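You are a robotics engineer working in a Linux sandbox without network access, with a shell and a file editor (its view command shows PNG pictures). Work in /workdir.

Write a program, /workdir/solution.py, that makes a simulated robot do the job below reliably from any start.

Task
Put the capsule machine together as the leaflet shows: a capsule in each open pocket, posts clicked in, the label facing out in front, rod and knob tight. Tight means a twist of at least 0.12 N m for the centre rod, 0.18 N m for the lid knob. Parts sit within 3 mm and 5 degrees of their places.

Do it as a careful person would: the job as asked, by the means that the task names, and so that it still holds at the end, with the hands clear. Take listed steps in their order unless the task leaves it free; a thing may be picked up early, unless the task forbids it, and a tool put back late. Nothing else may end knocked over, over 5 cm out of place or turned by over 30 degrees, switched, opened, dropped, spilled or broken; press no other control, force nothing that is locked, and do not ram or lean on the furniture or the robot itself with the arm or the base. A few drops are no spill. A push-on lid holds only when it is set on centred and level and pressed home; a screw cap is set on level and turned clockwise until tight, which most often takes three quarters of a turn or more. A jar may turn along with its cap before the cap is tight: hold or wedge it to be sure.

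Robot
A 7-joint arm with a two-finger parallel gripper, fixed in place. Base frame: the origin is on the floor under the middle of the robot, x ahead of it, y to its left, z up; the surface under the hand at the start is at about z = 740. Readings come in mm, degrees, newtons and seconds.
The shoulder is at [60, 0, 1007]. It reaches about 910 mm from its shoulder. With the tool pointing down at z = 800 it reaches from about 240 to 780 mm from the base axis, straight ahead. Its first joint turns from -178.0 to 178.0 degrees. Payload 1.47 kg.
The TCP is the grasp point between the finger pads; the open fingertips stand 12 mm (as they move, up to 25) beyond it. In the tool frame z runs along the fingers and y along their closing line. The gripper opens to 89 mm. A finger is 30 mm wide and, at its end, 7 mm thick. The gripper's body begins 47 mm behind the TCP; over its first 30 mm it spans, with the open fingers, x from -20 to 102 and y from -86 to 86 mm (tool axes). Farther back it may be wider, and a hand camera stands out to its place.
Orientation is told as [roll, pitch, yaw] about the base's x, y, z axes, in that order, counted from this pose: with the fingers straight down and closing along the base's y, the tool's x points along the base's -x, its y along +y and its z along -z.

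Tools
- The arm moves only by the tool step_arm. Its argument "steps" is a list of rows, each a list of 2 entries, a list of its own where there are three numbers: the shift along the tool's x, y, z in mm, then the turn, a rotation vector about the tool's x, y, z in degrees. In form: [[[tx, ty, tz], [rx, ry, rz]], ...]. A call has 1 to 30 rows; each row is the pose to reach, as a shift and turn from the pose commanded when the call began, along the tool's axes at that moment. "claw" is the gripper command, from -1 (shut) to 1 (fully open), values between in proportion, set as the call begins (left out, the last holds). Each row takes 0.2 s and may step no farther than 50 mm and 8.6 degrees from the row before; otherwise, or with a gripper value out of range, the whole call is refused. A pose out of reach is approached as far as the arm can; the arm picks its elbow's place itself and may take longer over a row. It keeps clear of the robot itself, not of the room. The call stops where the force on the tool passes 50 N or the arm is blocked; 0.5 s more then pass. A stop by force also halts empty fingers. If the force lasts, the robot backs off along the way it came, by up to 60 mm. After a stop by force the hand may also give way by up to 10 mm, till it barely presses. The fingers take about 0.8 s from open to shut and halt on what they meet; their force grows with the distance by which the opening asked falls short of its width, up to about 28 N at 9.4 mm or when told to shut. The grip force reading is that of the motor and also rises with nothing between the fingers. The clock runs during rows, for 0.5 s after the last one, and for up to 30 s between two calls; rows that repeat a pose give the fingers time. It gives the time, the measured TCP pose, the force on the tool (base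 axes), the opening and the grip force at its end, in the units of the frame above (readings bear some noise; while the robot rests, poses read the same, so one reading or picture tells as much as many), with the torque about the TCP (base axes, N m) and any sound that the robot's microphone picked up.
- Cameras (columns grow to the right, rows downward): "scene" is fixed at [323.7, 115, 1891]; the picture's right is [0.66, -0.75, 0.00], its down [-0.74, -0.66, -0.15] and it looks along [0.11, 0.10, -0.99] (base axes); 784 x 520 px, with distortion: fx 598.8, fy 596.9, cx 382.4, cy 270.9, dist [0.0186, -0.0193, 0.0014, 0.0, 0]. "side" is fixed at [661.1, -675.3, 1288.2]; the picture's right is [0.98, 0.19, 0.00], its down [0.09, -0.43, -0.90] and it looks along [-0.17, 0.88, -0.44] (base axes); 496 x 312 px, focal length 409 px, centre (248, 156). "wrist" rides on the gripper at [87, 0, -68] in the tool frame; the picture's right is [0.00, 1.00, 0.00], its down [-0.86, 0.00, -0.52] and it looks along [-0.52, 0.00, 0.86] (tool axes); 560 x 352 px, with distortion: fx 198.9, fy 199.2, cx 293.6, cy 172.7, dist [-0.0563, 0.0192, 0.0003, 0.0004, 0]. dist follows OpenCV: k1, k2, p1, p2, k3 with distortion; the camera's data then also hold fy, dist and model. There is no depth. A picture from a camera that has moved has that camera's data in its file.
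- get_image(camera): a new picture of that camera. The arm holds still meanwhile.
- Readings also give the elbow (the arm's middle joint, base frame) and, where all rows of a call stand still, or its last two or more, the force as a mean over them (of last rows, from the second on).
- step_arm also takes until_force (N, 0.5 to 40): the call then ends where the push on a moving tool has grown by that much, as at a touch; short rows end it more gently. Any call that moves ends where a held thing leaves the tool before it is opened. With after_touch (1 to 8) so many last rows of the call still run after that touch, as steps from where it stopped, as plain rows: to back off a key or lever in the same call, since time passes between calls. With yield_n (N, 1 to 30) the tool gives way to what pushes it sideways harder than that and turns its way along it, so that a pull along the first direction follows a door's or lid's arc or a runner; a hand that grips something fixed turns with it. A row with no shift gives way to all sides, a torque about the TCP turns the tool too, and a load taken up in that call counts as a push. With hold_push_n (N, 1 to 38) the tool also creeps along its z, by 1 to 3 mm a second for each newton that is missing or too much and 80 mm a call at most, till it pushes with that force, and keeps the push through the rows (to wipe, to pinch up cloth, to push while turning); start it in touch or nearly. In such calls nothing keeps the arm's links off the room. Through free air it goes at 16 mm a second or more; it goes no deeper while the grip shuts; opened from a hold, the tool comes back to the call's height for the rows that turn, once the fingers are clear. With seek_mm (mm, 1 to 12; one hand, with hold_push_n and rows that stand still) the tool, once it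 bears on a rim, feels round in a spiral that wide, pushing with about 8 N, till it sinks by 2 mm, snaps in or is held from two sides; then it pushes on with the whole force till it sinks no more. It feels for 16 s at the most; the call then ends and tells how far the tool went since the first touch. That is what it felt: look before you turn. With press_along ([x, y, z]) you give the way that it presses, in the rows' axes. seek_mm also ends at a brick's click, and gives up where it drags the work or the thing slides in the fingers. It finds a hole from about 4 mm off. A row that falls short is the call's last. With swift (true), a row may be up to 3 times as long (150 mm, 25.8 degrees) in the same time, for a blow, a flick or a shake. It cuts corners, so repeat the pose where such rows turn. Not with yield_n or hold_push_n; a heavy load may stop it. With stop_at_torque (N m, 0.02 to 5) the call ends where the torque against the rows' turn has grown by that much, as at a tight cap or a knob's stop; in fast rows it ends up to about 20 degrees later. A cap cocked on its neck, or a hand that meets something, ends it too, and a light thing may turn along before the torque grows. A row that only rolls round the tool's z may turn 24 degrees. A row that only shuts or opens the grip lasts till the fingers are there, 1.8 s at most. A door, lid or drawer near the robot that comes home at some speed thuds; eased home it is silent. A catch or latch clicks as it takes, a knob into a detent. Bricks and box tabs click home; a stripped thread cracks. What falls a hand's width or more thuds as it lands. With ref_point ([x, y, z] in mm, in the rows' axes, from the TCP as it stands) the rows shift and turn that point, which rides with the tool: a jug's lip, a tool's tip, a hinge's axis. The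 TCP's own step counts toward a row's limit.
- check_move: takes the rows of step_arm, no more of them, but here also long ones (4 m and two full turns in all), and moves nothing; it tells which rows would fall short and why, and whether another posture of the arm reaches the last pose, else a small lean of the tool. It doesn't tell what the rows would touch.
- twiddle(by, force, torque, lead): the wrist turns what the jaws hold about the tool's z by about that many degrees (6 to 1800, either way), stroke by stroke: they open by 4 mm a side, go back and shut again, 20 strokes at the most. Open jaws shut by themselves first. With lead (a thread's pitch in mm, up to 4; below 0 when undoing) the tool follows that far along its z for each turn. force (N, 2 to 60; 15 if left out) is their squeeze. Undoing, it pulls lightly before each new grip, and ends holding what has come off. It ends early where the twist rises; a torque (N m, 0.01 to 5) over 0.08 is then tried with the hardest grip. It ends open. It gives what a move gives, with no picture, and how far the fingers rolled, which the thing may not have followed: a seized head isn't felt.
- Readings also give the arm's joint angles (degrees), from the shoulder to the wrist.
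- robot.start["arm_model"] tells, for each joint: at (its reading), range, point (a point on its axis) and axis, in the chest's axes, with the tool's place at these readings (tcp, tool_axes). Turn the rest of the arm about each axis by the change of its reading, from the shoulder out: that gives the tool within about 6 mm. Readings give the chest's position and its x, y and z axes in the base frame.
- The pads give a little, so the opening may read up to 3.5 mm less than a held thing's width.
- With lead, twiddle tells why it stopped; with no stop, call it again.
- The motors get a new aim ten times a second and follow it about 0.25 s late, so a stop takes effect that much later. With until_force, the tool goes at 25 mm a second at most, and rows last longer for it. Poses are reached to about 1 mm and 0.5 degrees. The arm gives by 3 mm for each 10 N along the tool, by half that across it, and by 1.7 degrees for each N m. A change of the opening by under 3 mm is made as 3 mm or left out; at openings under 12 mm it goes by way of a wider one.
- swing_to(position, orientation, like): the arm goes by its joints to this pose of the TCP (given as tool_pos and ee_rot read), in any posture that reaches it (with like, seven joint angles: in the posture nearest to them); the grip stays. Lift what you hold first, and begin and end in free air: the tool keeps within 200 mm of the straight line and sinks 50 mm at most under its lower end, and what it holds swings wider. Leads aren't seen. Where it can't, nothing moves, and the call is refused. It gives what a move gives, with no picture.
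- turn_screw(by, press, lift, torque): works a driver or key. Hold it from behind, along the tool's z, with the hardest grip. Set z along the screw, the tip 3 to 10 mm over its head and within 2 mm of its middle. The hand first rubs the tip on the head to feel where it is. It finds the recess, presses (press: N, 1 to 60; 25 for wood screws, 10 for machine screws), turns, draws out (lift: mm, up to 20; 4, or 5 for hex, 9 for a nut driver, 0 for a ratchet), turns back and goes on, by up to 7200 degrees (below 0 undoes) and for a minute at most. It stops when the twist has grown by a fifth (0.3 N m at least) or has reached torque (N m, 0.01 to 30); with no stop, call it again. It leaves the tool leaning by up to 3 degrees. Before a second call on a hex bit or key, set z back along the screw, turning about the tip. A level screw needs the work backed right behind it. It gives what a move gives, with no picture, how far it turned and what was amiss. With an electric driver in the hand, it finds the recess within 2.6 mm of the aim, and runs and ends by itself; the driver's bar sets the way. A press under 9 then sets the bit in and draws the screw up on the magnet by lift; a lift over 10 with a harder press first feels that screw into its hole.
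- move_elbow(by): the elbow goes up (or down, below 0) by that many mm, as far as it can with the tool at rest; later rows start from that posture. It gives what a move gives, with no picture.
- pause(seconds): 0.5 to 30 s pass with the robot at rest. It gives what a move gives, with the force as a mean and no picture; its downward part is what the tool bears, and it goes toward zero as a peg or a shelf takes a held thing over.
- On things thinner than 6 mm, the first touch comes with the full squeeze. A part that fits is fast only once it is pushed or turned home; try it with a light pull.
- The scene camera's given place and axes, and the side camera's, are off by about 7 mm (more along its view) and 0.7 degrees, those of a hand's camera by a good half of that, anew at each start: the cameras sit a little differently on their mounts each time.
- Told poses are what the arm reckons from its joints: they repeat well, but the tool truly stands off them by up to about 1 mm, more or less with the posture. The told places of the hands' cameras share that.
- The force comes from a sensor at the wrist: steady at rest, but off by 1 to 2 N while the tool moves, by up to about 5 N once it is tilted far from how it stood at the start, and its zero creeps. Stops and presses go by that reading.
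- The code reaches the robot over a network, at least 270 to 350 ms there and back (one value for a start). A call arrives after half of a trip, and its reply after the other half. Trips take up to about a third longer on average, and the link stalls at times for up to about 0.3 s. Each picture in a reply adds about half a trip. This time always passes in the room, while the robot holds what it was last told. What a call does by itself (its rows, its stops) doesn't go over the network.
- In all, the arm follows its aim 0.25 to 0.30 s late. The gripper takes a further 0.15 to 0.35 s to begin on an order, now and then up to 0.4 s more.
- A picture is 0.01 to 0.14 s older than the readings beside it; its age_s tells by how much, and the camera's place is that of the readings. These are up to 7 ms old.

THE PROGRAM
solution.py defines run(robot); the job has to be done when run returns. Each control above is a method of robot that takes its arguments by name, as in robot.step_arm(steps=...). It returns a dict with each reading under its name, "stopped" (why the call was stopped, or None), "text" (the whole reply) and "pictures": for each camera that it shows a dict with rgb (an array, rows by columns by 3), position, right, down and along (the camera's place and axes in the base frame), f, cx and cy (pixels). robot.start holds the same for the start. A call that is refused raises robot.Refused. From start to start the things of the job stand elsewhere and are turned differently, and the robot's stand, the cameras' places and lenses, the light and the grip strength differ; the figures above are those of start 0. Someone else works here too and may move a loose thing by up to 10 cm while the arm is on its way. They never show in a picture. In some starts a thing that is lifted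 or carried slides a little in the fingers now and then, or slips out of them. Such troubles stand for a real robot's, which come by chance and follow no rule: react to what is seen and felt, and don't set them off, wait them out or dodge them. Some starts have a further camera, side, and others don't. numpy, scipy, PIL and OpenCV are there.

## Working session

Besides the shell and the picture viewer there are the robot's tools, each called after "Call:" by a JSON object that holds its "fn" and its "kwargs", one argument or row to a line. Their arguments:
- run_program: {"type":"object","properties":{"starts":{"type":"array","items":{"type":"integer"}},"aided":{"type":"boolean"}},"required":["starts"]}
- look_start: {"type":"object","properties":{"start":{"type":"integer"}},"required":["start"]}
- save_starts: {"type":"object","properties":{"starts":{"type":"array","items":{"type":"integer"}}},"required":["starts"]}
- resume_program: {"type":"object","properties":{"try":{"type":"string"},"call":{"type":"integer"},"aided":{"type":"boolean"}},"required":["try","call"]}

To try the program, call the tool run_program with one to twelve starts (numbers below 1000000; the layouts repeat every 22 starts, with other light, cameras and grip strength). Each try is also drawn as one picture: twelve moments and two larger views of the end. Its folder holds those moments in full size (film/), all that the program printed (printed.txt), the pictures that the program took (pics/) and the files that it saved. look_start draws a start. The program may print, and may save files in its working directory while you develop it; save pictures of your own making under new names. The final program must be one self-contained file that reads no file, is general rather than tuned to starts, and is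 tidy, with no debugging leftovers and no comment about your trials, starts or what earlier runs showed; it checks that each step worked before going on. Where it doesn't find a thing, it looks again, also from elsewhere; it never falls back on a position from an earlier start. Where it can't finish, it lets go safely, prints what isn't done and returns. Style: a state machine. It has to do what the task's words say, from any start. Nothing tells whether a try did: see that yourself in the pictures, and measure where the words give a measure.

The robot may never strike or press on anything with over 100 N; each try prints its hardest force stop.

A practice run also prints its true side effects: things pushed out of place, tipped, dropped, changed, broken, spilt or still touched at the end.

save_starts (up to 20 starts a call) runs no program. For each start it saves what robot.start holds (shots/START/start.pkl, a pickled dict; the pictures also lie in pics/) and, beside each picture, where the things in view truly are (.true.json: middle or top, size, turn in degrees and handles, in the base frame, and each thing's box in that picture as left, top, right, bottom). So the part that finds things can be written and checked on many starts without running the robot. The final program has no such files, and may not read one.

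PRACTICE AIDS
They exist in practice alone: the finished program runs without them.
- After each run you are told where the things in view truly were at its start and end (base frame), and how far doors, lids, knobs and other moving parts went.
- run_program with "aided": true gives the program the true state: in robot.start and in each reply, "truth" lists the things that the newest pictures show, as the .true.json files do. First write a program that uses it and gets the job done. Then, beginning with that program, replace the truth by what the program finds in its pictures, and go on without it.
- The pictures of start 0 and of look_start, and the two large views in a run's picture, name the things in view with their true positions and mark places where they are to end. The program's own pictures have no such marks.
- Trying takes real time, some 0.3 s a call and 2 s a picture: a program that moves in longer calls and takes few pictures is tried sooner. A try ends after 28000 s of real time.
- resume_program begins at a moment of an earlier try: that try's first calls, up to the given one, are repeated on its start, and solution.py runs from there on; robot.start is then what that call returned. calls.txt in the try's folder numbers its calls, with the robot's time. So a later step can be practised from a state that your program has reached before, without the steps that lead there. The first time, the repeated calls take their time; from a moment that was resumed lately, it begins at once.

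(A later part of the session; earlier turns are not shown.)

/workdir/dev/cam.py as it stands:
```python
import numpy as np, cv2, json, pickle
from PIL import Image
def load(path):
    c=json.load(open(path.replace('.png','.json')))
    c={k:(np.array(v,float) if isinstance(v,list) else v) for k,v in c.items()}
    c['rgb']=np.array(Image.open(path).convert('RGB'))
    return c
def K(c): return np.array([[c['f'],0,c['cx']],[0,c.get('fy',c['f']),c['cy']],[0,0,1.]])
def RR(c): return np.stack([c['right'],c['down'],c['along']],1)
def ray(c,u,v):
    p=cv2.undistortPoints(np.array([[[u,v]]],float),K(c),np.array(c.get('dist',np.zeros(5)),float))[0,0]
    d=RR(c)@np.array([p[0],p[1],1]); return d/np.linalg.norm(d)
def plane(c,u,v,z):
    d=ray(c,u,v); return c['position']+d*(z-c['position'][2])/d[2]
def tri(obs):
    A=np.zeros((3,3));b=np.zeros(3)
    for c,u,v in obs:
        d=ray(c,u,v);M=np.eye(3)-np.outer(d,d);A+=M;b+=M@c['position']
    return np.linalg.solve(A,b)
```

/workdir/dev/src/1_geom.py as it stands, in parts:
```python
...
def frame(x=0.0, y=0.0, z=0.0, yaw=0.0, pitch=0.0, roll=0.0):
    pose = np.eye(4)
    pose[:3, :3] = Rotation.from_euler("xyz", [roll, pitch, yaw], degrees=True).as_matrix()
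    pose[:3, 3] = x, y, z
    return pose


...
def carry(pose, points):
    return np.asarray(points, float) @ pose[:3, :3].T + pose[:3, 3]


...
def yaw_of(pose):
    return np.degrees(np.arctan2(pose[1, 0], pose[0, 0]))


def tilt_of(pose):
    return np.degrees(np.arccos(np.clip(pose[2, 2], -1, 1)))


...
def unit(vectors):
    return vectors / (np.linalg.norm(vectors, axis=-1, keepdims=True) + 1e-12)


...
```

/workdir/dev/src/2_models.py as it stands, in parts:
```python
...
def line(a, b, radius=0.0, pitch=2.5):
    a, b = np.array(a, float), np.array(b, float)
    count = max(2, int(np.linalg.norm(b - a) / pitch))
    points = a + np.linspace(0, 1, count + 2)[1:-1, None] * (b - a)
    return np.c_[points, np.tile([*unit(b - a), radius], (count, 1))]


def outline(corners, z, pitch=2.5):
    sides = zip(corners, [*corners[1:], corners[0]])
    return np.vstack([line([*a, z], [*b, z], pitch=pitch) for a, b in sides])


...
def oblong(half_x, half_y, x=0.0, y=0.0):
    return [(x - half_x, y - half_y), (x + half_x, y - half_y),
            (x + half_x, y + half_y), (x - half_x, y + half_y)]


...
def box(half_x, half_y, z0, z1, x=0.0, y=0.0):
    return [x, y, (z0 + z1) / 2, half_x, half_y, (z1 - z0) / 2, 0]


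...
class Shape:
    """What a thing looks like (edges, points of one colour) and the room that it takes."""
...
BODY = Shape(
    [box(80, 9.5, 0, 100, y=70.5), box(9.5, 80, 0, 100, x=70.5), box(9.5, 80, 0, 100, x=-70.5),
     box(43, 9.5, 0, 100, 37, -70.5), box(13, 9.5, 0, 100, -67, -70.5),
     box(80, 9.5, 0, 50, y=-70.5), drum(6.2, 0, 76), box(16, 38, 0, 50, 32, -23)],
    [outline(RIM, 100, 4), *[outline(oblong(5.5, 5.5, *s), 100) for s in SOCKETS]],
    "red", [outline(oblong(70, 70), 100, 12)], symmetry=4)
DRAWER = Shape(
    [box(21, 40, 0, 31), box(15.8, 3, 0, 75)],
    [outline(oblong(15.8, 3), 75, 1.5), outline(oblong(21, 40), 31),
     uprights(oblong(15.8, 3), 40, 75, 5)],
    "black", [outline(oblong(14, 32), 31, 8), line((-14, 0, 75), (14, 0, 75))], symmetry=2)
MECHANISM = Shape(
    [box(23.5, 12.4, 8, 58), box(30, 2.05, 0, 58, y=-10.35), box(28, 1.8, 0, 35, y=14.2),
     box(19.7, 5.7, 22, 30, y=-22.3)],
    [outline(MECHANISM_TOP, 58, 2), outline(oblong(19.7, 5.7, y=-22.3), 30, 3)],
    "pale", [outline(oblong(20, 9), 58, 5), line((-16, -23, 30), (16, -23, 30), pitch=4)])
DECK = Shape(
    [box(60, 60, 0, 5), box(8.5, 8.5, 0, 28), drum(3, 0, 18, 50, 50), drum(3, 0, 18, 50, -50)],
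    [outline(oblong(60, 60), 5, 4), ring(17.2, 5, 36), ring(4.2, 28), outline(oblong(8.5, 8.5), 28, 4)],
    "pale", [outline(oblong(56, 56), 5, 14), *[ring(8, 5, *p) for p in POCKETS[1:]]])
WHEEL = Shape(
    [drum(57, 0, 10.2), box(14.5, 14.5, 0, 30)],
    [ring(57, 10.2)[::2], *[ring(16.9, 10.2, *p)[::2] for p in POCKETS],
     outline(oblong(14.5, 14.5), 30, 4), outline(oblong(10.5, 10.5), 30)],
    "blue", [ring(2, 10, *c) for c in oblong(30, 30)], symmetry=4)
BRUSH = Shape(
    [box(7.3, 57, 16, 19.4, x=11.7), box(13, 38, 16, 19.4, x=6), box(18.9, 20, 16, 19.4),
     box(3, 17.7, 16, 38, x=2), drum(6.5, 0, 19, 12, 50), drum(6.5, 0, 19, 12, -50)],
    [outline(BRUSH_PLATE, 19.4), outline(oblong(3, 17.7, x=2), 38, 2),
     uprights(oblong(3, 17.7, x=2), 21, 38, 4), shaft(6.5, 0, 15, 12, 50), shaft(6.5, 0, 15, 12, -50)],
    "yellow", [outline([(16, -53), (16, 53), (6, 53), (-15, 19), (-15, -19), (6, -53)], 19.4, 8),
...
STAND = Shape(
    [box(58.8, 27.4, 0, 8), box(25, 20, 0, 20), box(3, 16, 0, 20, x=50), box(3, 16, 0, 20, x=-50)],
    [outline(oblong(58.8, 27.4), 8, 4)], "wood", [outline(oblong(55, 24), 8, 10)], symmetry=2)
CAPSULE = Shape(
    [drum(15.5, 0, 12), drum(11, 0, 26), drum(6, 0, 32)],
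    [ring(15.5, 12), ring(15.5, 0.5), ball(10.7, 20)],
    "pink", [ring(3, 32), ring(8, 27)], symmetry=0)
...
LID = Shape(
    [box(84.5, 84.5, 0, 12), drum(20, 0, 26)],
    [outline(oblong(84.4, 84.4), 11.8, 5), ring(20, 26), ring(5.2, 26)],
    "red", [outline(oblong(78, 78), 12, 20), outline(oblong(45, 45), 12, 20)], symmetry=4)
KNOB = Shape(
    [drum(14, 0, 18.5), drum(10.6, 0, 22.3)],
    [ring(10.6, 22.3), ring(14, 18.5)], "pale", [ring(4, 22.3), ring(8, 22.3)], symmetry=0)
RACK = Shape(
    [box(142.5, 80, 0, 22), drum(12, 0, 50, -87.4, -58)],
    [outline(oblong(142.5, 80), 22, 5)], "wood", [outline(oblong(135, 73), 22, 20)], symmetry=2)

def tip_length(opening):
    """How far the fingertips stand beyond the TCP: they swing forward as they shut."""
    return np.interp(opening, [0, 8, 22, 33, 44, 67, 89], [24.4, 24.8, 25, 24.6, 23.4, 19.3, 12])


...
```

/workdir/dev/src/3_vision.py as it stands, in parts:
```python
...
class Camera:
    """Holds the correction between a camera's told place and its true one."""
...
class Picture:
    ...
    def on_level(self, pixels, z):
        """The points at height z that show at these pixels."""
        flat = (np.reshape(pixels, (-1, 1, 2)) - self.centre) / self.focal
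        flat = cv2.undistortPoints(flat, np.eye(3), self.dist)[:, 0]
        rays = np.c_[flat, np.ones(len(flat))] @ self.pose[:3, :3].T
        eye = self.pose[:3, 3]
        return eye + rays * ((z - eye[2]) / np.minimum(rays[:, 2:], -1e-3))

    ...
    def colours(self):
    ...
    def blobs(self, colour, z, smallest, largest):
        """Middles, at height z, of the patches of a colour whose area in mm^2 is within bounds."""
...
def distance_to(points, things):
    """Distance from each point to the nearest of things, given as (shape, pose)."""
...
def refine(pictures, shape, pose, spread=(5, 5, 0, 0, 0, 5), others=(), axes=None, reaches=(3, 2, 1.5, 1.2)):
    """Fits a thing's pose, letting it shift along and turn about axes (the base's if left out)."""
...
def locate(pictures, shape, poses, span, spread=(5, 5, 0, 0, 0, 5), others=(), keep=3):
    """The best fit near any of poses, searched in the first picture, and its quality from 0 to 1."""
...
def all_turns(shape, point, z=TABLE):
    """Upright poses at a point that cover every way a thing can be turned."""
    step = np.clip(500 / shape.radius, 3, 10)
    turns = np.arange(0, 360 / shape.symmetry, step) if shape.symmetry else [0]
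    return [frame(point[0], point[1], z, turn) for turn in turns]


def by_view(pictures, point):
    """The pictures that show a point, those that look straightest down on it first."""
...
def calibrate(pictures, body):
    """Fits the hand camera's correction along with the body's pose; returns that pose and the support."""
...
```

```bash
cd /workdir/dev; python3 - <<'E'
s=open('src/2_models.py').read()
s=s.replace('''

def tip_length''','''LEAFLET = Shape(
    [box(210, 90 - 4.6 * k, 0, 16 * k, y=90 + 4.6 * k) for k in range(1, 17)],
    [line((-210, 0, 5), (210, 0, 5), pitch=8),
     *[line((x, 0, 5), (x, 110, 196), pitch=6) for x in (-210, 210)]],
    "pale", [line((-200, 3, 11), (200, 3, 11), pitch=20)])


def tip_length''',1)
open('src/2_models.py','w').write(s)
E
cat > src/4_find.py <<'E'
# ---------------------------------------------------------------- finding things on the table

ON_TABLE = (5, 5, 0, 0, 0, 5)
ANY_WAY = (5, 5, 5, 8, 8, 8)
# The height and the least and greatest area of the patch of colour that gives a thing away.
PATCHES = {BODY: (80, 12000, 60000), LID: (12, 9000, 40000), RACK: (22, 12000, 70000),
           WHEEL: (10, 2500, 14000), DECK: (5, 5000, 19000), BRUSH: (19, 1000, 6000),
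           STAND: (8, 500, 10000), DRAWER: (30, 1400, 8000), CAPSULE: (24, 80, 1100),
           MECHANISM: (52, 350, 4500), KNOB: (22, 120, 1300)}


def resting_poses(shape, point):
    """The ways in which a thing may lie at a point, and how far a fit may stray from them."""
    if shape is not BRUSH:
        return all_turns(shape, point), ON_TABLE
    leans = [frame(z=z, pitch=pitch) @ frame(z=-19) for z, pitch in ((15, -26), (22, 0), (19, 28))]
    return [pose @ lean for pose in all_turns(shape, point) for lean in leans], ANY_WAY


def table_outline(pictures):
    corners = []
    for picture in pictures:
        mask = cv2.morphologyEx(picture.colours["green"] & picture.clear, cv2.MORPH_OPEN, np.ones((7, 7)))
        for contour in cv2.findContours(mask, cv2.RETR_EXTERNAL, cv2.CHAIN_APPROX_SIMPLE)[0]:
            if cv2.contourArea(contour) > 0.02 * mask.size:
                corners.extend(picture.on_level(contour, TABLE)[:, :2])
    return cv2.convexHull(np.array(corners, np.float32)) if corners else None


def inside(table, point):
    """How far a point lies within the table's edge."""
    return cv2.pointPolygonTest(table, (float(point[0]), float(point[1])), True)


def sightings(pictures, shape, table, others):
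    """Poses and qualities of all that looks like a shape and is none of others, the best first."""
    height, smallest, largest = PATCHES[shape]
    seeds, found = [], []
    for picture in pictures:
        for seed in picture.blobs(shape.colour, TABLE + height, smallest, largest):
            ray = seed + np.arange(-12, 300, 4)[:, None] * unit(picture.pose[:3, 3] - seed)
            if inside(table, seed) > 5 and distance_to(ray, others).min() > 1:
                seeds.append((unit(seed - picture.pose[:3, 3])[2], seed))
    tried = []
    for _, seed in sorted(seeds, key=lambda entry: entry[0])[:12]:
        views = by_view(pictures, seed)
        if not views or any(np.linalg.norm((seed - point)[:2]) < near for point, near in tried):
            continue
        poses, spread = resting_poses(shape, seed)
        span = 40 if shape is STAND else np.clip(0.25 * shape.radius, 8, 30)
        pose, quality = locate(views, shape, poses, span, spread, others, keep=8 if shape is BRUSH else 3)
        tried.append((seed, max(span / 2, 0.6 * shape.radius * (quality > 0.6))))
        found.append((pose, quality))
    distinct = []
    for pose, quality in sorted(found, key=lambda entry: -entry[1]):
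        if all(gap(pose, other)[0] > 20 for other, _ in distinct):
            distinct.append((pose, quality))
    return distinct


def facing_front(pictures, body):
    """Of the body's four look-alike turns, the one with the notch in the front wall."""
    def mismatch(pose):
        notch = Shape(BODY.solids, [outline(oblong(24, 9.5, -30, -70.5), 100, 2)])
        along = abs(notch.edges[:, 3]) > 0.5
        supports = []
        for chosen in (along, ~along):
            part = Shape(BODY.solids, [notch.edges[chosen]])
            supports.append(refine(pictures, part, pose, (0.1, 0.1, 0, 0, 0, 0), reaches=(1.2,))[1])
        return supports[0] - supports[1]
    return min((body @ frame(yaw=turn) for turn in (0, 90, 180, 270)), key=mismatch)


def find_leaflet(pictures, table, shoulder):
    """The pose of the standing leaflet, from the long straight foot of its white sheet."""
    best = None, 0.4
    for picture in pictures:
        mask = cv2.morphologyEx(picture.colours["pale"] & picture.clear, cv2.MORPH_CLOSE, np.ones((7, 7)))
        for contour in cv2.findContours(mask, cv2.RETR_LIST, cv2.CHAIN_APPROX_SIMPLE)[0]:
            corners = picture.on_level(cv2.approxPolyDP(contour, 3, True), TABLE + 5)
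            for a, b in zip(corners, np.roll(corners, 1, 0)):
                if not 140 < np.linalg.norm(b - a) < 450 or min(inside(table, a), inside(table, b)) < 20:
                    continue
                if np.cross(b - a, a - shoulder)[2] < 0:
                    a, b = b, a
                along = unit(b - a)
                yaw = np.degrees(np.arctan2(along[1], along[0]))
                poses = [frame(*middle[:2], TABLE, yaw) for middle in (a + 210 * along, b - 210 * along)]
                views = [picture, *(p for p in pictures if p is not picture)]
                best = max(best, locate(views, LEAFLET, poses, 12), key=lambda entry: entry[1])
    return best[0]


E
cat > t1.py <<'E'
import glob,sys,json,time
exec(''.join(open(f).read() for f in sorted(glob.glob('src/[1-4]*.py'))))
from cam import load
np.set_printoptions(precision=1,suppress=True)
NM={'machine body':BODY,'machine lid':LID,'capsule wheel':WHEEL,'deck plate':DECK,'rack':RACK,'brush plate':BRUSH,'stand':STAND,'coin drawer':DRAWER,'toy capsule':CAPSULE,'coin mechanism':MECHANISM,'knob':KNOB}
OFF={BODY:(0,-2.5,50),MECHANISM:(0,-6.3,29)}
for s in map(int,sys.argv[1:]):
    t0=time.time()
    mount=np.eye(4);mount[:3]=np.c_[[0,1,0],[-.8563,0,-.5164],[-.5164,0,.8563],[86.5,0,-67.7]]
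    cam=Camera(mount)
    P=[Picture(load(f),cam,88.8) for f in sorted(glob.glob(f'../runs/008_start{s}/pics/*wrist.png'))[1:]]
    th=[t for c in('scene','side') for t in json.load(open(f'../shots/{s}/pics/000_{c}.true.json'))['things']]
    table=table_outline(P)
    body,q=sightings(P[1:2],BODY,table,[])[0]
    body,sup=calibrate(P,body);body=facing_front(P,body)
    lf=find_leaflet(P,table,np.array([60,0,1007]))
    others=[(LEAFLET,lf)] if lf is not None else []
    out=f'{s} q{q:.2f} {sup:.2f} lf{lf is not None}'
    for n,sh in NM.items():
        r=[(body,sup)] if sh is BODY else sightings(P,sh,table,others)
        out+=' |'+n.split()[-1][:4]+' '+','.join(f'{q:.2f}'[1:] for _,q in r[:5])
        for pose,q in r[:3 if sh is CAPSULE else 1]:
            others.append((sh,pose))
            c=carry(pose,OFF.get(sh,(0,0,sh.height/2)))
            T=[t for t in th if t['name']==n]
            if T:
                t=min(T,key=lambda t:np.linalg.norm(c-t['centre']));m=360/sh.symmetry if sh.symmetry else .001
                if sh is BODY:m=360
                e=np.linalg.norm(c-t['centre']);a=(yaw_of(pose)-t['yaw']+m/2)%m-m/2
                if e>3 or abs(a)>3 or abs(tilt_of(pose)-t['tilt'])>4: out+=f" ERR{e:.0f},{a:.0f},{tilt_of(pose)-t['tilt']:.0f}"
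            if sh is BRUSH: out+=str(Rotation.from_matrix(pose[:3,:3]).as_euler('xyz',degrees=True)[:2].round())
    print(out,round(time.time()-t0))
E
python3 t1.py $(seq 22 32)
```

```text
22 q0.63 0.92 lfTrue |body .92 |lid .93,.21 |whee .99 |plat .98,.19 |rack .74 |plat .94[ 3. -3.] |stan .86 |draw .60,.35,.21 |caps .91,.86,.63 |mech .97,.47,.27,.26,.21 |knob .67,.17,.17,.16,.15 4
23 q0.84 0.87 lfTrue |body .87 |lid .98 ERR4,1,0 |whee .98 |plat .99,.19 ERR3,0,0 |rack .81 |plat .96 ERR4,0,-1[ 0. 13.] |stan .95,.32 |draw .72 ERR3,-1,0 |caps .88,.74,.74 ERR4,0,0 ERR3,-0,0 |mech .96,.30,.22,.20,.14 ERR3,1,0 |knob .54,.44,.33,.23,.09 4
24 q0.87 0.96 lfTrue |body .96 |lid .00 |whee .99 |plat .99,.25 |rack .79 |plat .89[ -0. -28.] |stan .90,.11 |draw .62 ERR4,-3,0 |caps .94,.89,.84 |mech .99,.30,.24,.21,.19 |knob .73,.13,.13 4
25 q0.58 0.88 lfTrue |body .88 |lid .97 |whee .94 |plat .98,.19 |rack .74 |plat .64 ERR1,2,-9[  4. -23.] |stan .95 |draw .58 |caps .88,.83,.78 |mech .94,.30,.27,.22,.15 |knob .58,.46,.44,.40,.12 4
26 q0.82 0.82 lfTrue |body .82 |lid .93 ERR4,0,0 |whee .97 |plat .92 |rack .69 |plat .85 ERR4,0,-1[ -5. -32.] |stan .79 |draw .55,.19 ERR3,1,0 |caps .84,.83,.78 ERR3,-0,0 ERR4,-0,0 |mech .95,.22,.21,.21,.19 |knob .50,.36,.14,.05 4
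27 q0.95 0.96 lfTrue |body .96 |lid .96 ERR3,-0,0 |whee .96 |plat .98,.16 |rack .70 |plat .92[-0.  1.] |stan .75 |draw .63,.24 ERR2,4,0 |caps .83,.69,.63 ERR3,0,0 |mech .95,.54,.33,.30,.28 ERR3,0,0 |knob .57,.52,.11,.07,.04 4
28 q0.53 0.89 lfTrue |body .89 |lid .96 |whee .96 |plat .98,.23 |rack .89 |plat .62 ERR8,-1,5[  1. -20.] |stan .81 |draw .62 |caps .96,.96,.90 |mech .89,.59,.32,.20,.19 |knob .68,.56,.53,.19,.11 3
29 q0.86 0.86 lfTrue |body .86 |lid .91,.38 ERR4,-0,0 |whee .90 |plat .97,.19,.13 ERR3,0,0 |rack .76 |plat .65 ERR4,-2,-8[  2. -18.] |stan .89 |draw .63 |caps .87,.77,.77 ERR4,-0,0 ERR3,-0,0 ERR4,-0,0 |mech .90,.46,.34,.27,.21 ERR3,-0,0 |knob .55,.13 4
30 q0.76 0.85 lfTrue |body .85 |lid .98,.37 |whee .00 |plat .99,.26,.18 |rack .75 |plat .86[ -0. -27.] |stan .90 |draw .67,.32,.18,.15 |caps .90,.88,.77 |mech .97,.26,.25,.25,.25 |knob .46,.31,.28,.25,.24 4
31 q0.88 0.91 lfTrue |body .91 |lid .91,.35 |whee .97 |plat .97,.17 |rack .69 |plat .93[  1. -27.] |stan .88 |draw .63,.19 |caps .76,.72,.65 |mech .97,.81,.35,.34,.24 |knob .57,.29,.25,.22,.20 4
32 q0.84 0.92 lfTrue |body .92 |lid .98,.46,.30 |whee .00 |plat .98,.20,.20 |rack .77 |plat .88[  5. -12.] |stan .91 |draw .58,.11 |caps .94,.93,.89 |mech .90,.25,.23,.18,.15 |knob .66,.18,.16,.08 4
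```

```bash
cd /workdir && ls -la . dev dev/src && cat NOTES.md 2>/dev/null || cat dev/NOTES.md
```

```text
.:
total 2880
drwxr-xr-x  7 agent agent    4096 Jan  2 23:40 .
drwxr-xr-x 22 root  root     4096 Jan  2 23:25 ..
drwxr-xr-x  3 agent agent    4096 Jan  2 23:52 dev
-rw-r--r--  1 agent agent 1063904 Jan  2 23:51 m.png
-rw-r--r--  1 agent agent 1846660 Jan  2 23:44 m2.png
drwxr-xr-x  2 agent agent    4096 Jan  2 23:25 pics
drwxr-xr-x 18 agent agent    4096 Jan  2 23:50 runs
drwxr-xr-x 42 agent agent    4096 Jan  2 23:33 shots
-rw-r--r--  1 agent agent    3581 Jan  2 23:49 solution.py
drwxr-xr-x  3 agent agent    4096 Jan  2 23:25 start0
-rw-r--r--  1 agent agent     689 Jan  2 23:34 summ.py

dev:
total 2260
drwxr-xr-x 3 agent agent    4096 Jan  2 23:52 .
drwxr-xr-x 7 agent agent    4096 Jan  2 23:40 ..
-rw-r--r-- 1 agent agent    1464 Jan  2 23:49 NOTES.md
-rw-r--r-- 1 agent agent     542 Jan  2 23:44 b0.py
-rw-r--r-- 1 agent agent     176 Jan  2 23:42 cal0.npy
-rw-r--r-- 1 agent agent     875 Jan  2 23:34 cam.py
-rw-r--r-- 1 agent agent     357 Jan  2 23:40 crop.py
-rw-r--r-- 1 agent agent     650 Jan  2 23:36 kin.py
-rw-r--r-- 1 agent agent 2215154 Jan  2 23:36 leaflet.png
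-rw-r--r-- 1 agent agent    2898 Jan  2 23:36 lib0.py
-rw-r--r-- 1 agent agent     846 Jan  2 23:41 m1.py
-rw-r--r-- 1 agent agent    1472 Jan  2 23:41 m2.py
-rw-r--r-- 1 agent agent     566 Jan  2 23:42 m3.py
-rw-r--r-- 1 agent agent    2699 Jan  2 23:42 m4.py
-rw-r--r-- 1 agent agent     772 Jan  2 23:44 m5.py
-rw-r--r-- 1 agent agent    1133 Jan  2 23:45 m6.py
-rw-r--r-- 1 agent agent     507 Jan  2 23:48 m7.py
-rw-r--r-- 1 agent agent    2309 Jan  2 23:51 m8.py
-rw-r--r-- 1 agent agent    4753 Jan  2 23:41 meas.py
-rw-r--r-- 1 agent agent     573 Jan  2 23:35 mont.py
-rw-r--r-- 1 agent agent     709 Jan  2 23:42 p0.pkl
-rw-r--r-- 1 agent agent    1299 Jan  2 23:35 sr.py
drwxr-xr-x 2 agent agent    4096 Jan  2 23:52 src
-rw-r--r-- 1 agent agent    1995 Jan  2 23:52 t1.py

dev/src:
total 48
drwxr-xr-x 2 agent agent  4096 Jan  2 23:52 .
drwxr-xr-x 3 agent agent  4096 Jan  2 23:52 ..
-rw-r--r-- 1 agent agent  2275 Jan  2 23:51 1_geom.py
-rw-r--r-- 1 agent agent  8847 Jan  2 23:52 2_models.py
-rw-r--r-- 1 agent agent 14766 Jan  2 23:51 3_vision.py
-rw-r--r-- 1 agent agent  4796 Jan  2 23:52 4_find.py
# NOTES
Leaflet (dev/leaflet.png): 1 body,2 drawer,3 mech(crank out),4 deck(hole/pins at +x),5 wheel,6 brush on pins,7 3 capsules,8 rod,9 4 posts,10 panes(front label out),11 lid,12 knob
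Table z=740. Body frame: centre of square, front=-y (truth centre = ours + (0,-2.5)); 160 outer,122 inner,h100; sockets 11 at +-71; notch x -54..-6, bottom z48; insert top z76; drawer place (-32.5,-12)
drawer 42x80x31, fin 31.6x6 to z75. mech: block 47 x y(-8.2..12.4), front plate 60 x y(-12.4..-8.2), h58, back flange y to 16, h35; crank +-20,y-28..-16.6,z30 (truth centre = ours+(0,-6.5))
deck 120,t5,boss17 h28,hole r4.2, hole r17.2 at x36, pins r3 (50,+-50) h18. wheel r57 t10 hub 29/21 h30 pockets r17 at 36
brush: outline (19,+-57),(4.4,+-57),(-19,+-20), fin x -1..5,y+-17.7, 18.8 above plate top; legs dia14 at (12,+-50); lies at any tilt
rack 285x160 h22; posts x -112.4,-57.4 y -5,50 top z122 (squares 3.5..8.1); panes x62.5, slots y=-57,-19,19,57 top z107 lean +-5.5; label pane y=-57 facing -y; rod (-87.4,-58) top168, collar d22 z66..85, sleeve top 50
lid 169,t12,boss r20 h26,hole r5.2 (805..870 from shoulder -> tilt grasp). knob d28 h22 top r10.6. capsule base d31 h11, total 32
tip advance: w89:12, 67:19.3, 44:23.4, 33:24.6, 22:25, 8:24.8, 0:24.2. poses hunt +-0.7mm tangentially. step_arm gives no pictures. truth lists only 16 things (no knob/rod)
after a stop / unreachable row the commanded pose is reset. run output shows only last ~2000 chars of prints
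```

```bash
cd /workdir/dev && cat src/1_geom.py src/2_models.py
```

```text
"""Assembles the capsule machine as its leaflet shows.

Parts are found by fitting outline models to pictures of the hand camera, which is first
calibrated on the machine body. A state machine then takes each part through
find, grasp, carry, insert and check. Units are mm, degrees and newtons; poses are 4 x 4 matrices.
"""
import itertools
from functools import cached_property

import cv2
import numpy as np
from scipy.spatial.transform import Rotation

TABLE = 740.0
UP = np.array([0.0, 0.0, 1.0])


# ---------------------------------------------------------------- poses

def frame(x=0.0, y=0.0, z=0.0, yaw=0.0, pitch=0.0, roll=0.0):
    pose = np.eye(4)
    pose[:3, :3] = Rotation.from_euler("xyz", [roll, pitch, yaw], degrees=True).as_matrix()
    pose[:3, 3] = x, y, z
    return pose


def twist(values):
    """The pose for a shift and a rotation vector."""
    pose = np.eye(4)
    pose[:3, :3] = cv2.Rodrigues(np.radians(np.asarray(values[3:6], float)))[0]
    pose[:3, 3] = values[:3]
    return pose


def inverse(pose):
    return np.linalg.inv(pose)


def carry(pose, points):
    return np.asarray(points, float) @ pose[:3, :3].T + pose[:3, 3]


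def shifted(pose, shift):
    pose = pose.copy()
    pose[:len(shift), 3] += shift
    return pose


def turn_of(pose):
    return Rotation.from_matrix(pose[:3, :3]).as_rotvec(degrees=True)


def yaw_of(pose):
    return np.degrees(np.arctan2(pose[1, 0], pose[0, 0]))


def tilt_of(pose):
    return np.degrees(np.arccos(np.clip(pose[2, 2], -1, 1)))


def gap(a, b):
    """Distance and angle between two poses."""
    return np.linalg.norm(a[:3, 3] - b[:3, 3]), np.linalg.norm(turn_of(inverse(a) @ b))


def between(a, b, step, turn):
    """Poses on the straight way from a to b, no farther apart than step and turn."""
    distance, angle = gap(a, b)
    count = max(1, int(np.ceil(max(distance / step, angle / turn))))
    change = inverse(a) @ b
    values = np.r_[change[:3, 3], turn_of(change)]
    return [a @ twist(values * (i + 1) / count) for i in range(count)]


def unit(vectors):
    return vectors / (np.linalg.norm(vectors, axis=-1, keepdims=True) + 1e-12)


def heading(angle):
    return np.array([np.cos(np.radians(angle)), np.sin(np.radians(angle)), 0.0])


POINT_DOWN = frame(pitch=180)


# ---------------------------------------------------------------- shapes
# An edge sample is a point, a direction and a radius. Where the radius is not zero the sample
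# stands for the outline of a round thing, which lies that far to the side of the point.

def line(a, b, radius=0.0, pitch=2.5):
    a, b = np.array(a, float), np.array(b, float)
    count = max(2, int(np.linalg.norm(b - a) / pitch))
    points = a + np.linspace(0, 1, count + 2)[1:-1, None] * (b - a)
    return np.c_[points, np.tile([*unit(b - a), radius], (count, 1))]


def outline(corners, z, pitch=2.5):
    sides = zip(corners, [*corners[1:], corners[0]])
    return np.vstack([line([*a, z], [*b, z], pitch=pitch) for a, b in sides])


def uprights(corners, z0, z1, pitch=2.5):
    return np.vstack([line([*c, z0], [*c, z1], pitch=pitch) for c in corners])


def oblong(half_x, half_y, x=0.0, y=0.0):
    return [(x - half_x, y - half_y), (x + half_x, y - half_y),
            (x + half_x, y + half_y), (x - half_x, y + half_y)]


def ring(radius, z, x=0.0, y=0.0):
    a = np.linspace(0, 2 * np.pi, max(12, int(2.5 * radius)), endpoint=False)
    return np.c_[x + radius * np.cos(a), y + radius * np.sin(a), z + 0 * a,
                 -np.sin(a), np.cos(a), 0 * a, 0 * a]


def shaft(radius, z0, z1, x=0.0, y=0.0):
    return np.vstack([line((x, y, z0), (x, y, z1), side * radius) for side in (-1, 1)])


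def ball(radius, z):
    return ring(0, z) + [0, 0, 0, 0, 0, 0, radius]


def box(half_x, half_y, z0, z1, x=0.0, y=0.0):
    return [x, y, (z0 + z1) / 2, half_x, half_y, (z1 - z0) / 2, 0]


def drum(radius, z0, z1, x=0.0, y=0.0):
    return [x, y, (z0 + z1) / 2, radius, radius, (z1 - z0) / 2, 1]


class Shape:
    """What a thing looks like (edges, points of one colour) and the room that it takes."""

    def __init__(self, solids, edges=(), colour=None, painted=(), symmetry=1):
        self.solids = np.array(solids, float)
        self.edges = np.vstack([np.zeros((0, 7)), *edges])
        self.painted = np.vstack([np.zeros((0, 7)), *painted])[:, :3]
        self.colour = colour
        self.symmetry = symmetry    # look-alike turns about z; 0 for a round thing
        low = (self.solids[:, :3] - self.solids[:, 3:6]).min(0)
        high = (self.solids[:, :3] + self.solids[:, 3:6]).max(0)
        self.middle, self.radius = (low + high) / 2, np.linalg.norm(high - low) / 2
        self.height = high[2]

    def distance(self, points):
        """Signed distance from points in the shape's own frame to its solids."""
        nearest = np.full(points.shape[:-1], np.inf)
        for x, y, z, half_x, half_y, half_z, is_round in self.solids:
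            dx, dy = abs(points[..., 0] - x), abs(points[..., 1] - y)
            dz = abs(points[..., 2] - z) - half_z
            dx, dy = (np.hypot(dx, dy) - half_x, -half_y) if is_round else (dx - half_x, dy - half_y)
            outside = np.sqrt(sum(np.maximum(d, 0) ** 2 for d in (dx, dy, dz)))
            inside = np.minimum(np.maximum(np.maximum(dx, dy), dz), 0)
            nearest = np.minimum(nearest, outside + inside)
        return nearest

    @cached_property
    def skin(self):
        """Points on the solids' surfaces, for clearance checks."""
        clouds = []
        for solid in self.solids:
            axes = [np.linspace(-1, 1, min(9, int(half / 4) + 2)) for half in solid[3:6]]
            cube = np.array(list(itertools.product(*axes)))
            cube = cube[abs(cube).max(1) == 1]
            if solid[6]:
                cube[:, :2] = unit(cube[:, :2]) * abs(cube[:, :2]).max(1, keepdims=True)
            clouds.append(solid[:3] + cube * solid[3:6])
        return np.vstack(clouds)


SOCKETS = oblong(71, 71)
POCKETS = [(36, 0), (0, 36), (-36, 0), (0, -36)]
RIM = [(-54, -80), (-54, -61), (-61, -61), (-61, 61), (61, 61), (61, -61), (-6, -61),
       (-6, -80), (80, -80), (80, 80), (-80, 80), (-80, -80)]
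MECHANISM_TOP = [(-30, -12.4), (30, -12.4), (30, -8.3), (23.5, -8.3), (23.5, 12.4),
                 (-23.5, 12.4), (-23.5, -8.3), (-30, -8.3)]
BRUSH_PLATE = [(19, -57), (19, 57), (4.4, 57), (-18.8, 20), (-18.8, -20), (4.4, -57)]

BODY = Shape(
    [box(80, 9.5, 0, 100, y=70.5), box(9.5, 80, 0, 100, x=70.5), box(9.5, 80, 0, 100, x=-70.5),
     box(43, 9.5, 0, 100, 37, -70.5), box(13, 9.5, 0, 100, -67, -70.5),
     box(80, 9.5, 0, 50, y=-70.5), drum(6.2, 0, 76), box(16, 38, 0, 50, 32, -23)],
    [outline(RIM, 100, 4), *[outline(oblong(5.5, 5.5, *s), 100) for s in SOCKETS]],
    "red", [outline(oblong(70, 70), 100, 12)], symmetry=4)
DRAWER = Shape(
    [box(21, 40, 0, 31), box(15.8, 3, 0, 75)],
    [outline(oblong(15.8, 3), 75, 1.5), outline(oblong(21, 40), 31),
     uprights(oblong(15.8, 3), 40, 75, 5)],
    "black", [outline(oblong(14, 32), 31, 8), line((-14, 0, 75), (14, 0, 75))], symmetry=2)
MECHANISM = Shape(
    [box(23.5, 12.4, 8, 58), box(30, 2.05, 0, 58, y=-10.35), box(28, 1.8, 0, 35, y=14.2),
     box(19.7, 5.7, 22, 30, y=-22.3)],
    [outline(MECHANISM_TOP, 58, 2), outline(oblong(19.7, 5.7, y=-22.3), 30, 3)],
    "pale", [outline(oblong(20, 9), 58, 5), line((-16, -23, 30), (16, -23, 30), pitch=4)])
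DECK = Shape(
    [box(60, 60, 0, 5), box(8.5, 8.5, 0, 28), drum(3, 0, 18, 50, 50), drum(3, 0, 18, 50, -50)],
    [outline(oblong(60, 60), 5, 4), ring(17.2, 5, 36), ring(4.2, 28), outline(oblong(8.5, 8.5), 28, 4)],
    "pale", [outline(oblong(56, 56), 5, 14), *[ring(8, 5, *p) for p in POCKETS[1:]]])
WHEEL = Shape(
    [drum(57, 0, 10.2), box(14.5, 14.5, 0, 30)],
    [ring(57, 10.2)[::2], *[ring(16.9, 10.2, *p)[::2] for p in POCKETS],
     outline(oblong(14.5, 14.5), 30, 4), outline(oblong(10.5, 10.5), 30)],
    "blue", [ring(2, 10, *c) for c in oblong(30, 30)], symmetry=4)
BRUSH = Shape(
    [box(7.3, 57, 16, 19.4, x=11.7), box(13, 38, 16, 19.4, x=6), box(18.9, 20, 16, 19.4),
     box(3, 17.7, 16, 38, x=2), drum(6.5, 0, 19, 12, 50), drum(6.5, 0, 19, 12, -50)],
    [outline(BRUSH_PLATE, 19.4), outline(oblong(3, 17.7, x=2), 38, 2),
     uprights(oblong(3, 17.7, x=2), 21, 38, 4), shaft(6.5, 0, 15, 12, 50), shaft(6.5, 0, 15, 12, -50)],
    "yellow", [outline([(16, -53), (16, 53), (6, 53), (-15, 19), (-15, -19), (6, -53)], 19.4, 8),
               line((2, -16, 37), (2, 16, 37), pitch=5)])
STAND = Shape(
    [box(58.8, 27.4, 0, 8), box(25, 20, 0, 20), box(3, 16, 0, 20, x=50), box(3, 16, 0, 20, x=-50)],
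    [outline(oblong(58.8, 27.4), 8, 4)], "wood", [outline(oblong(55, 24), 8, 10)], symmetry=2)
CAPSULE = Shape(
    [drum(15.5, 0, 12), drum(11, 0, 26), drum(6, 0, 32)],
    [ring(15.5, 12), ring(15.5, 0.5), ball(10.7, 20)],
    "pink", [ring(3, 32), ring(8, 27)], symmetry=0)
ROD = Shape(
    [drum(3.5, 0, 160), drum(11, 58, 77.5)],
    [shaft(3.5, 82, 144), shaft(3.8, 146, 160), ring(11, 77.5), ring(3.5, 160), shaft(3.5, 2, 56)],
    "pale", [ring(8, 77.5), ring(1.5, 160)], symmetry=0)
POST = Shape(
    [box(8.5, 8.5, 12, 112), box(5, 5, 0, 12)],
    [outline(oblong(2.3, 2.3, *c), 112) for c in oblong(5.8, 5.8)],
    "pale", [ring(0.7, 112, *c)[::4] for c in [(0, 0), *oblong(5.8, 5.8)]], symmetry=4)
PANE = Shape(
    [box(66, 1.5, 0, 99)],
    [outline(oblong(66, 1.55), 99, 4), uprights([(-66, 0), (66, 0)], 20, 99, 6)], symmetry=2)
LID = Shape(
    [box(84.5, 84.5, 0, 12), drum(20, 0, 26)],
    [outline(oblong(84.4, 84.4), 11.8, 5), ring(20, 26), ring(5.2, 26)],
    "red", [outline(oblong(78, 78), 12, 20), outline(oblong(45, 45), 12, 20)], symmetry=4)
KNOB = Shape(
    [drum(14, 0, 18.5), drum(10.6, 0, 22.3)],
    [ring(10.6, 22.3), ring(14, 18.5)], "pale", [ring(4, 22.3), ring(8, 22.3)], symmetry=0)
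RACK = Shape(
    [box(142.5, 80, 0, 22), drum(12, 0, 50, -87.4, -58)],
    [outline(oblong(142.5, 80), 22, 5)], "wood", [outline(oblong(135, 73), 22, 20)], symmetry=2)
LEAFLET = Shape(
    [box(210, 90 - 4.6 * k, 0, 16 * k, y=90 + 4.6 * k) for k in range(1, 17)],
    [line((-210, 0, 5), (210, 0, 5), pitch=8),
     *[line((x, 0, 5), (x, 110, 196), pitch=6) for x in (-210, 210)]],
    "pale", [line((-200, 3, 11), (200, 3, 11), pitch=20)])


def tip_length(opening):
    """How far the fingertips stand beyond the TCP: they swing forward as they shut."""
    return np.interp(opening, [0, 8, 22, 33, 44, 67, 89], [24.4, 24.8, 25, 24.6, 23.4, 19.3, 12])


def fingers(opening):
    tip, pad = tip_length(opening), opening / 2
    layers = [(pad, pad + 7, tip - 17, tip), (pad, pad + 11.5, tip - 33, tip - 17),
              (pad, pad + 18, tip - 45, tip - 33), (pad * 0.8, pad * 0.8 + 36, -36, tip - 45),
              (pad * 0.6, pad * 0.6 + 54, -47, -36)]
    return [box(15, (outer - inner) / 2, z0, z1, y=side * (outer + inner) / 2)
            for inner, outer, z0, z1 in layers for side in (-1, 1)]


def hand(opening):
    """Fingers, gripper body and camera in the tool's frame."""
    return Shape([*fingers(opening), box(32, 60 + 0.3 * opening, -150, -47), box(38, 30, -125, -47, x=66)])
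```

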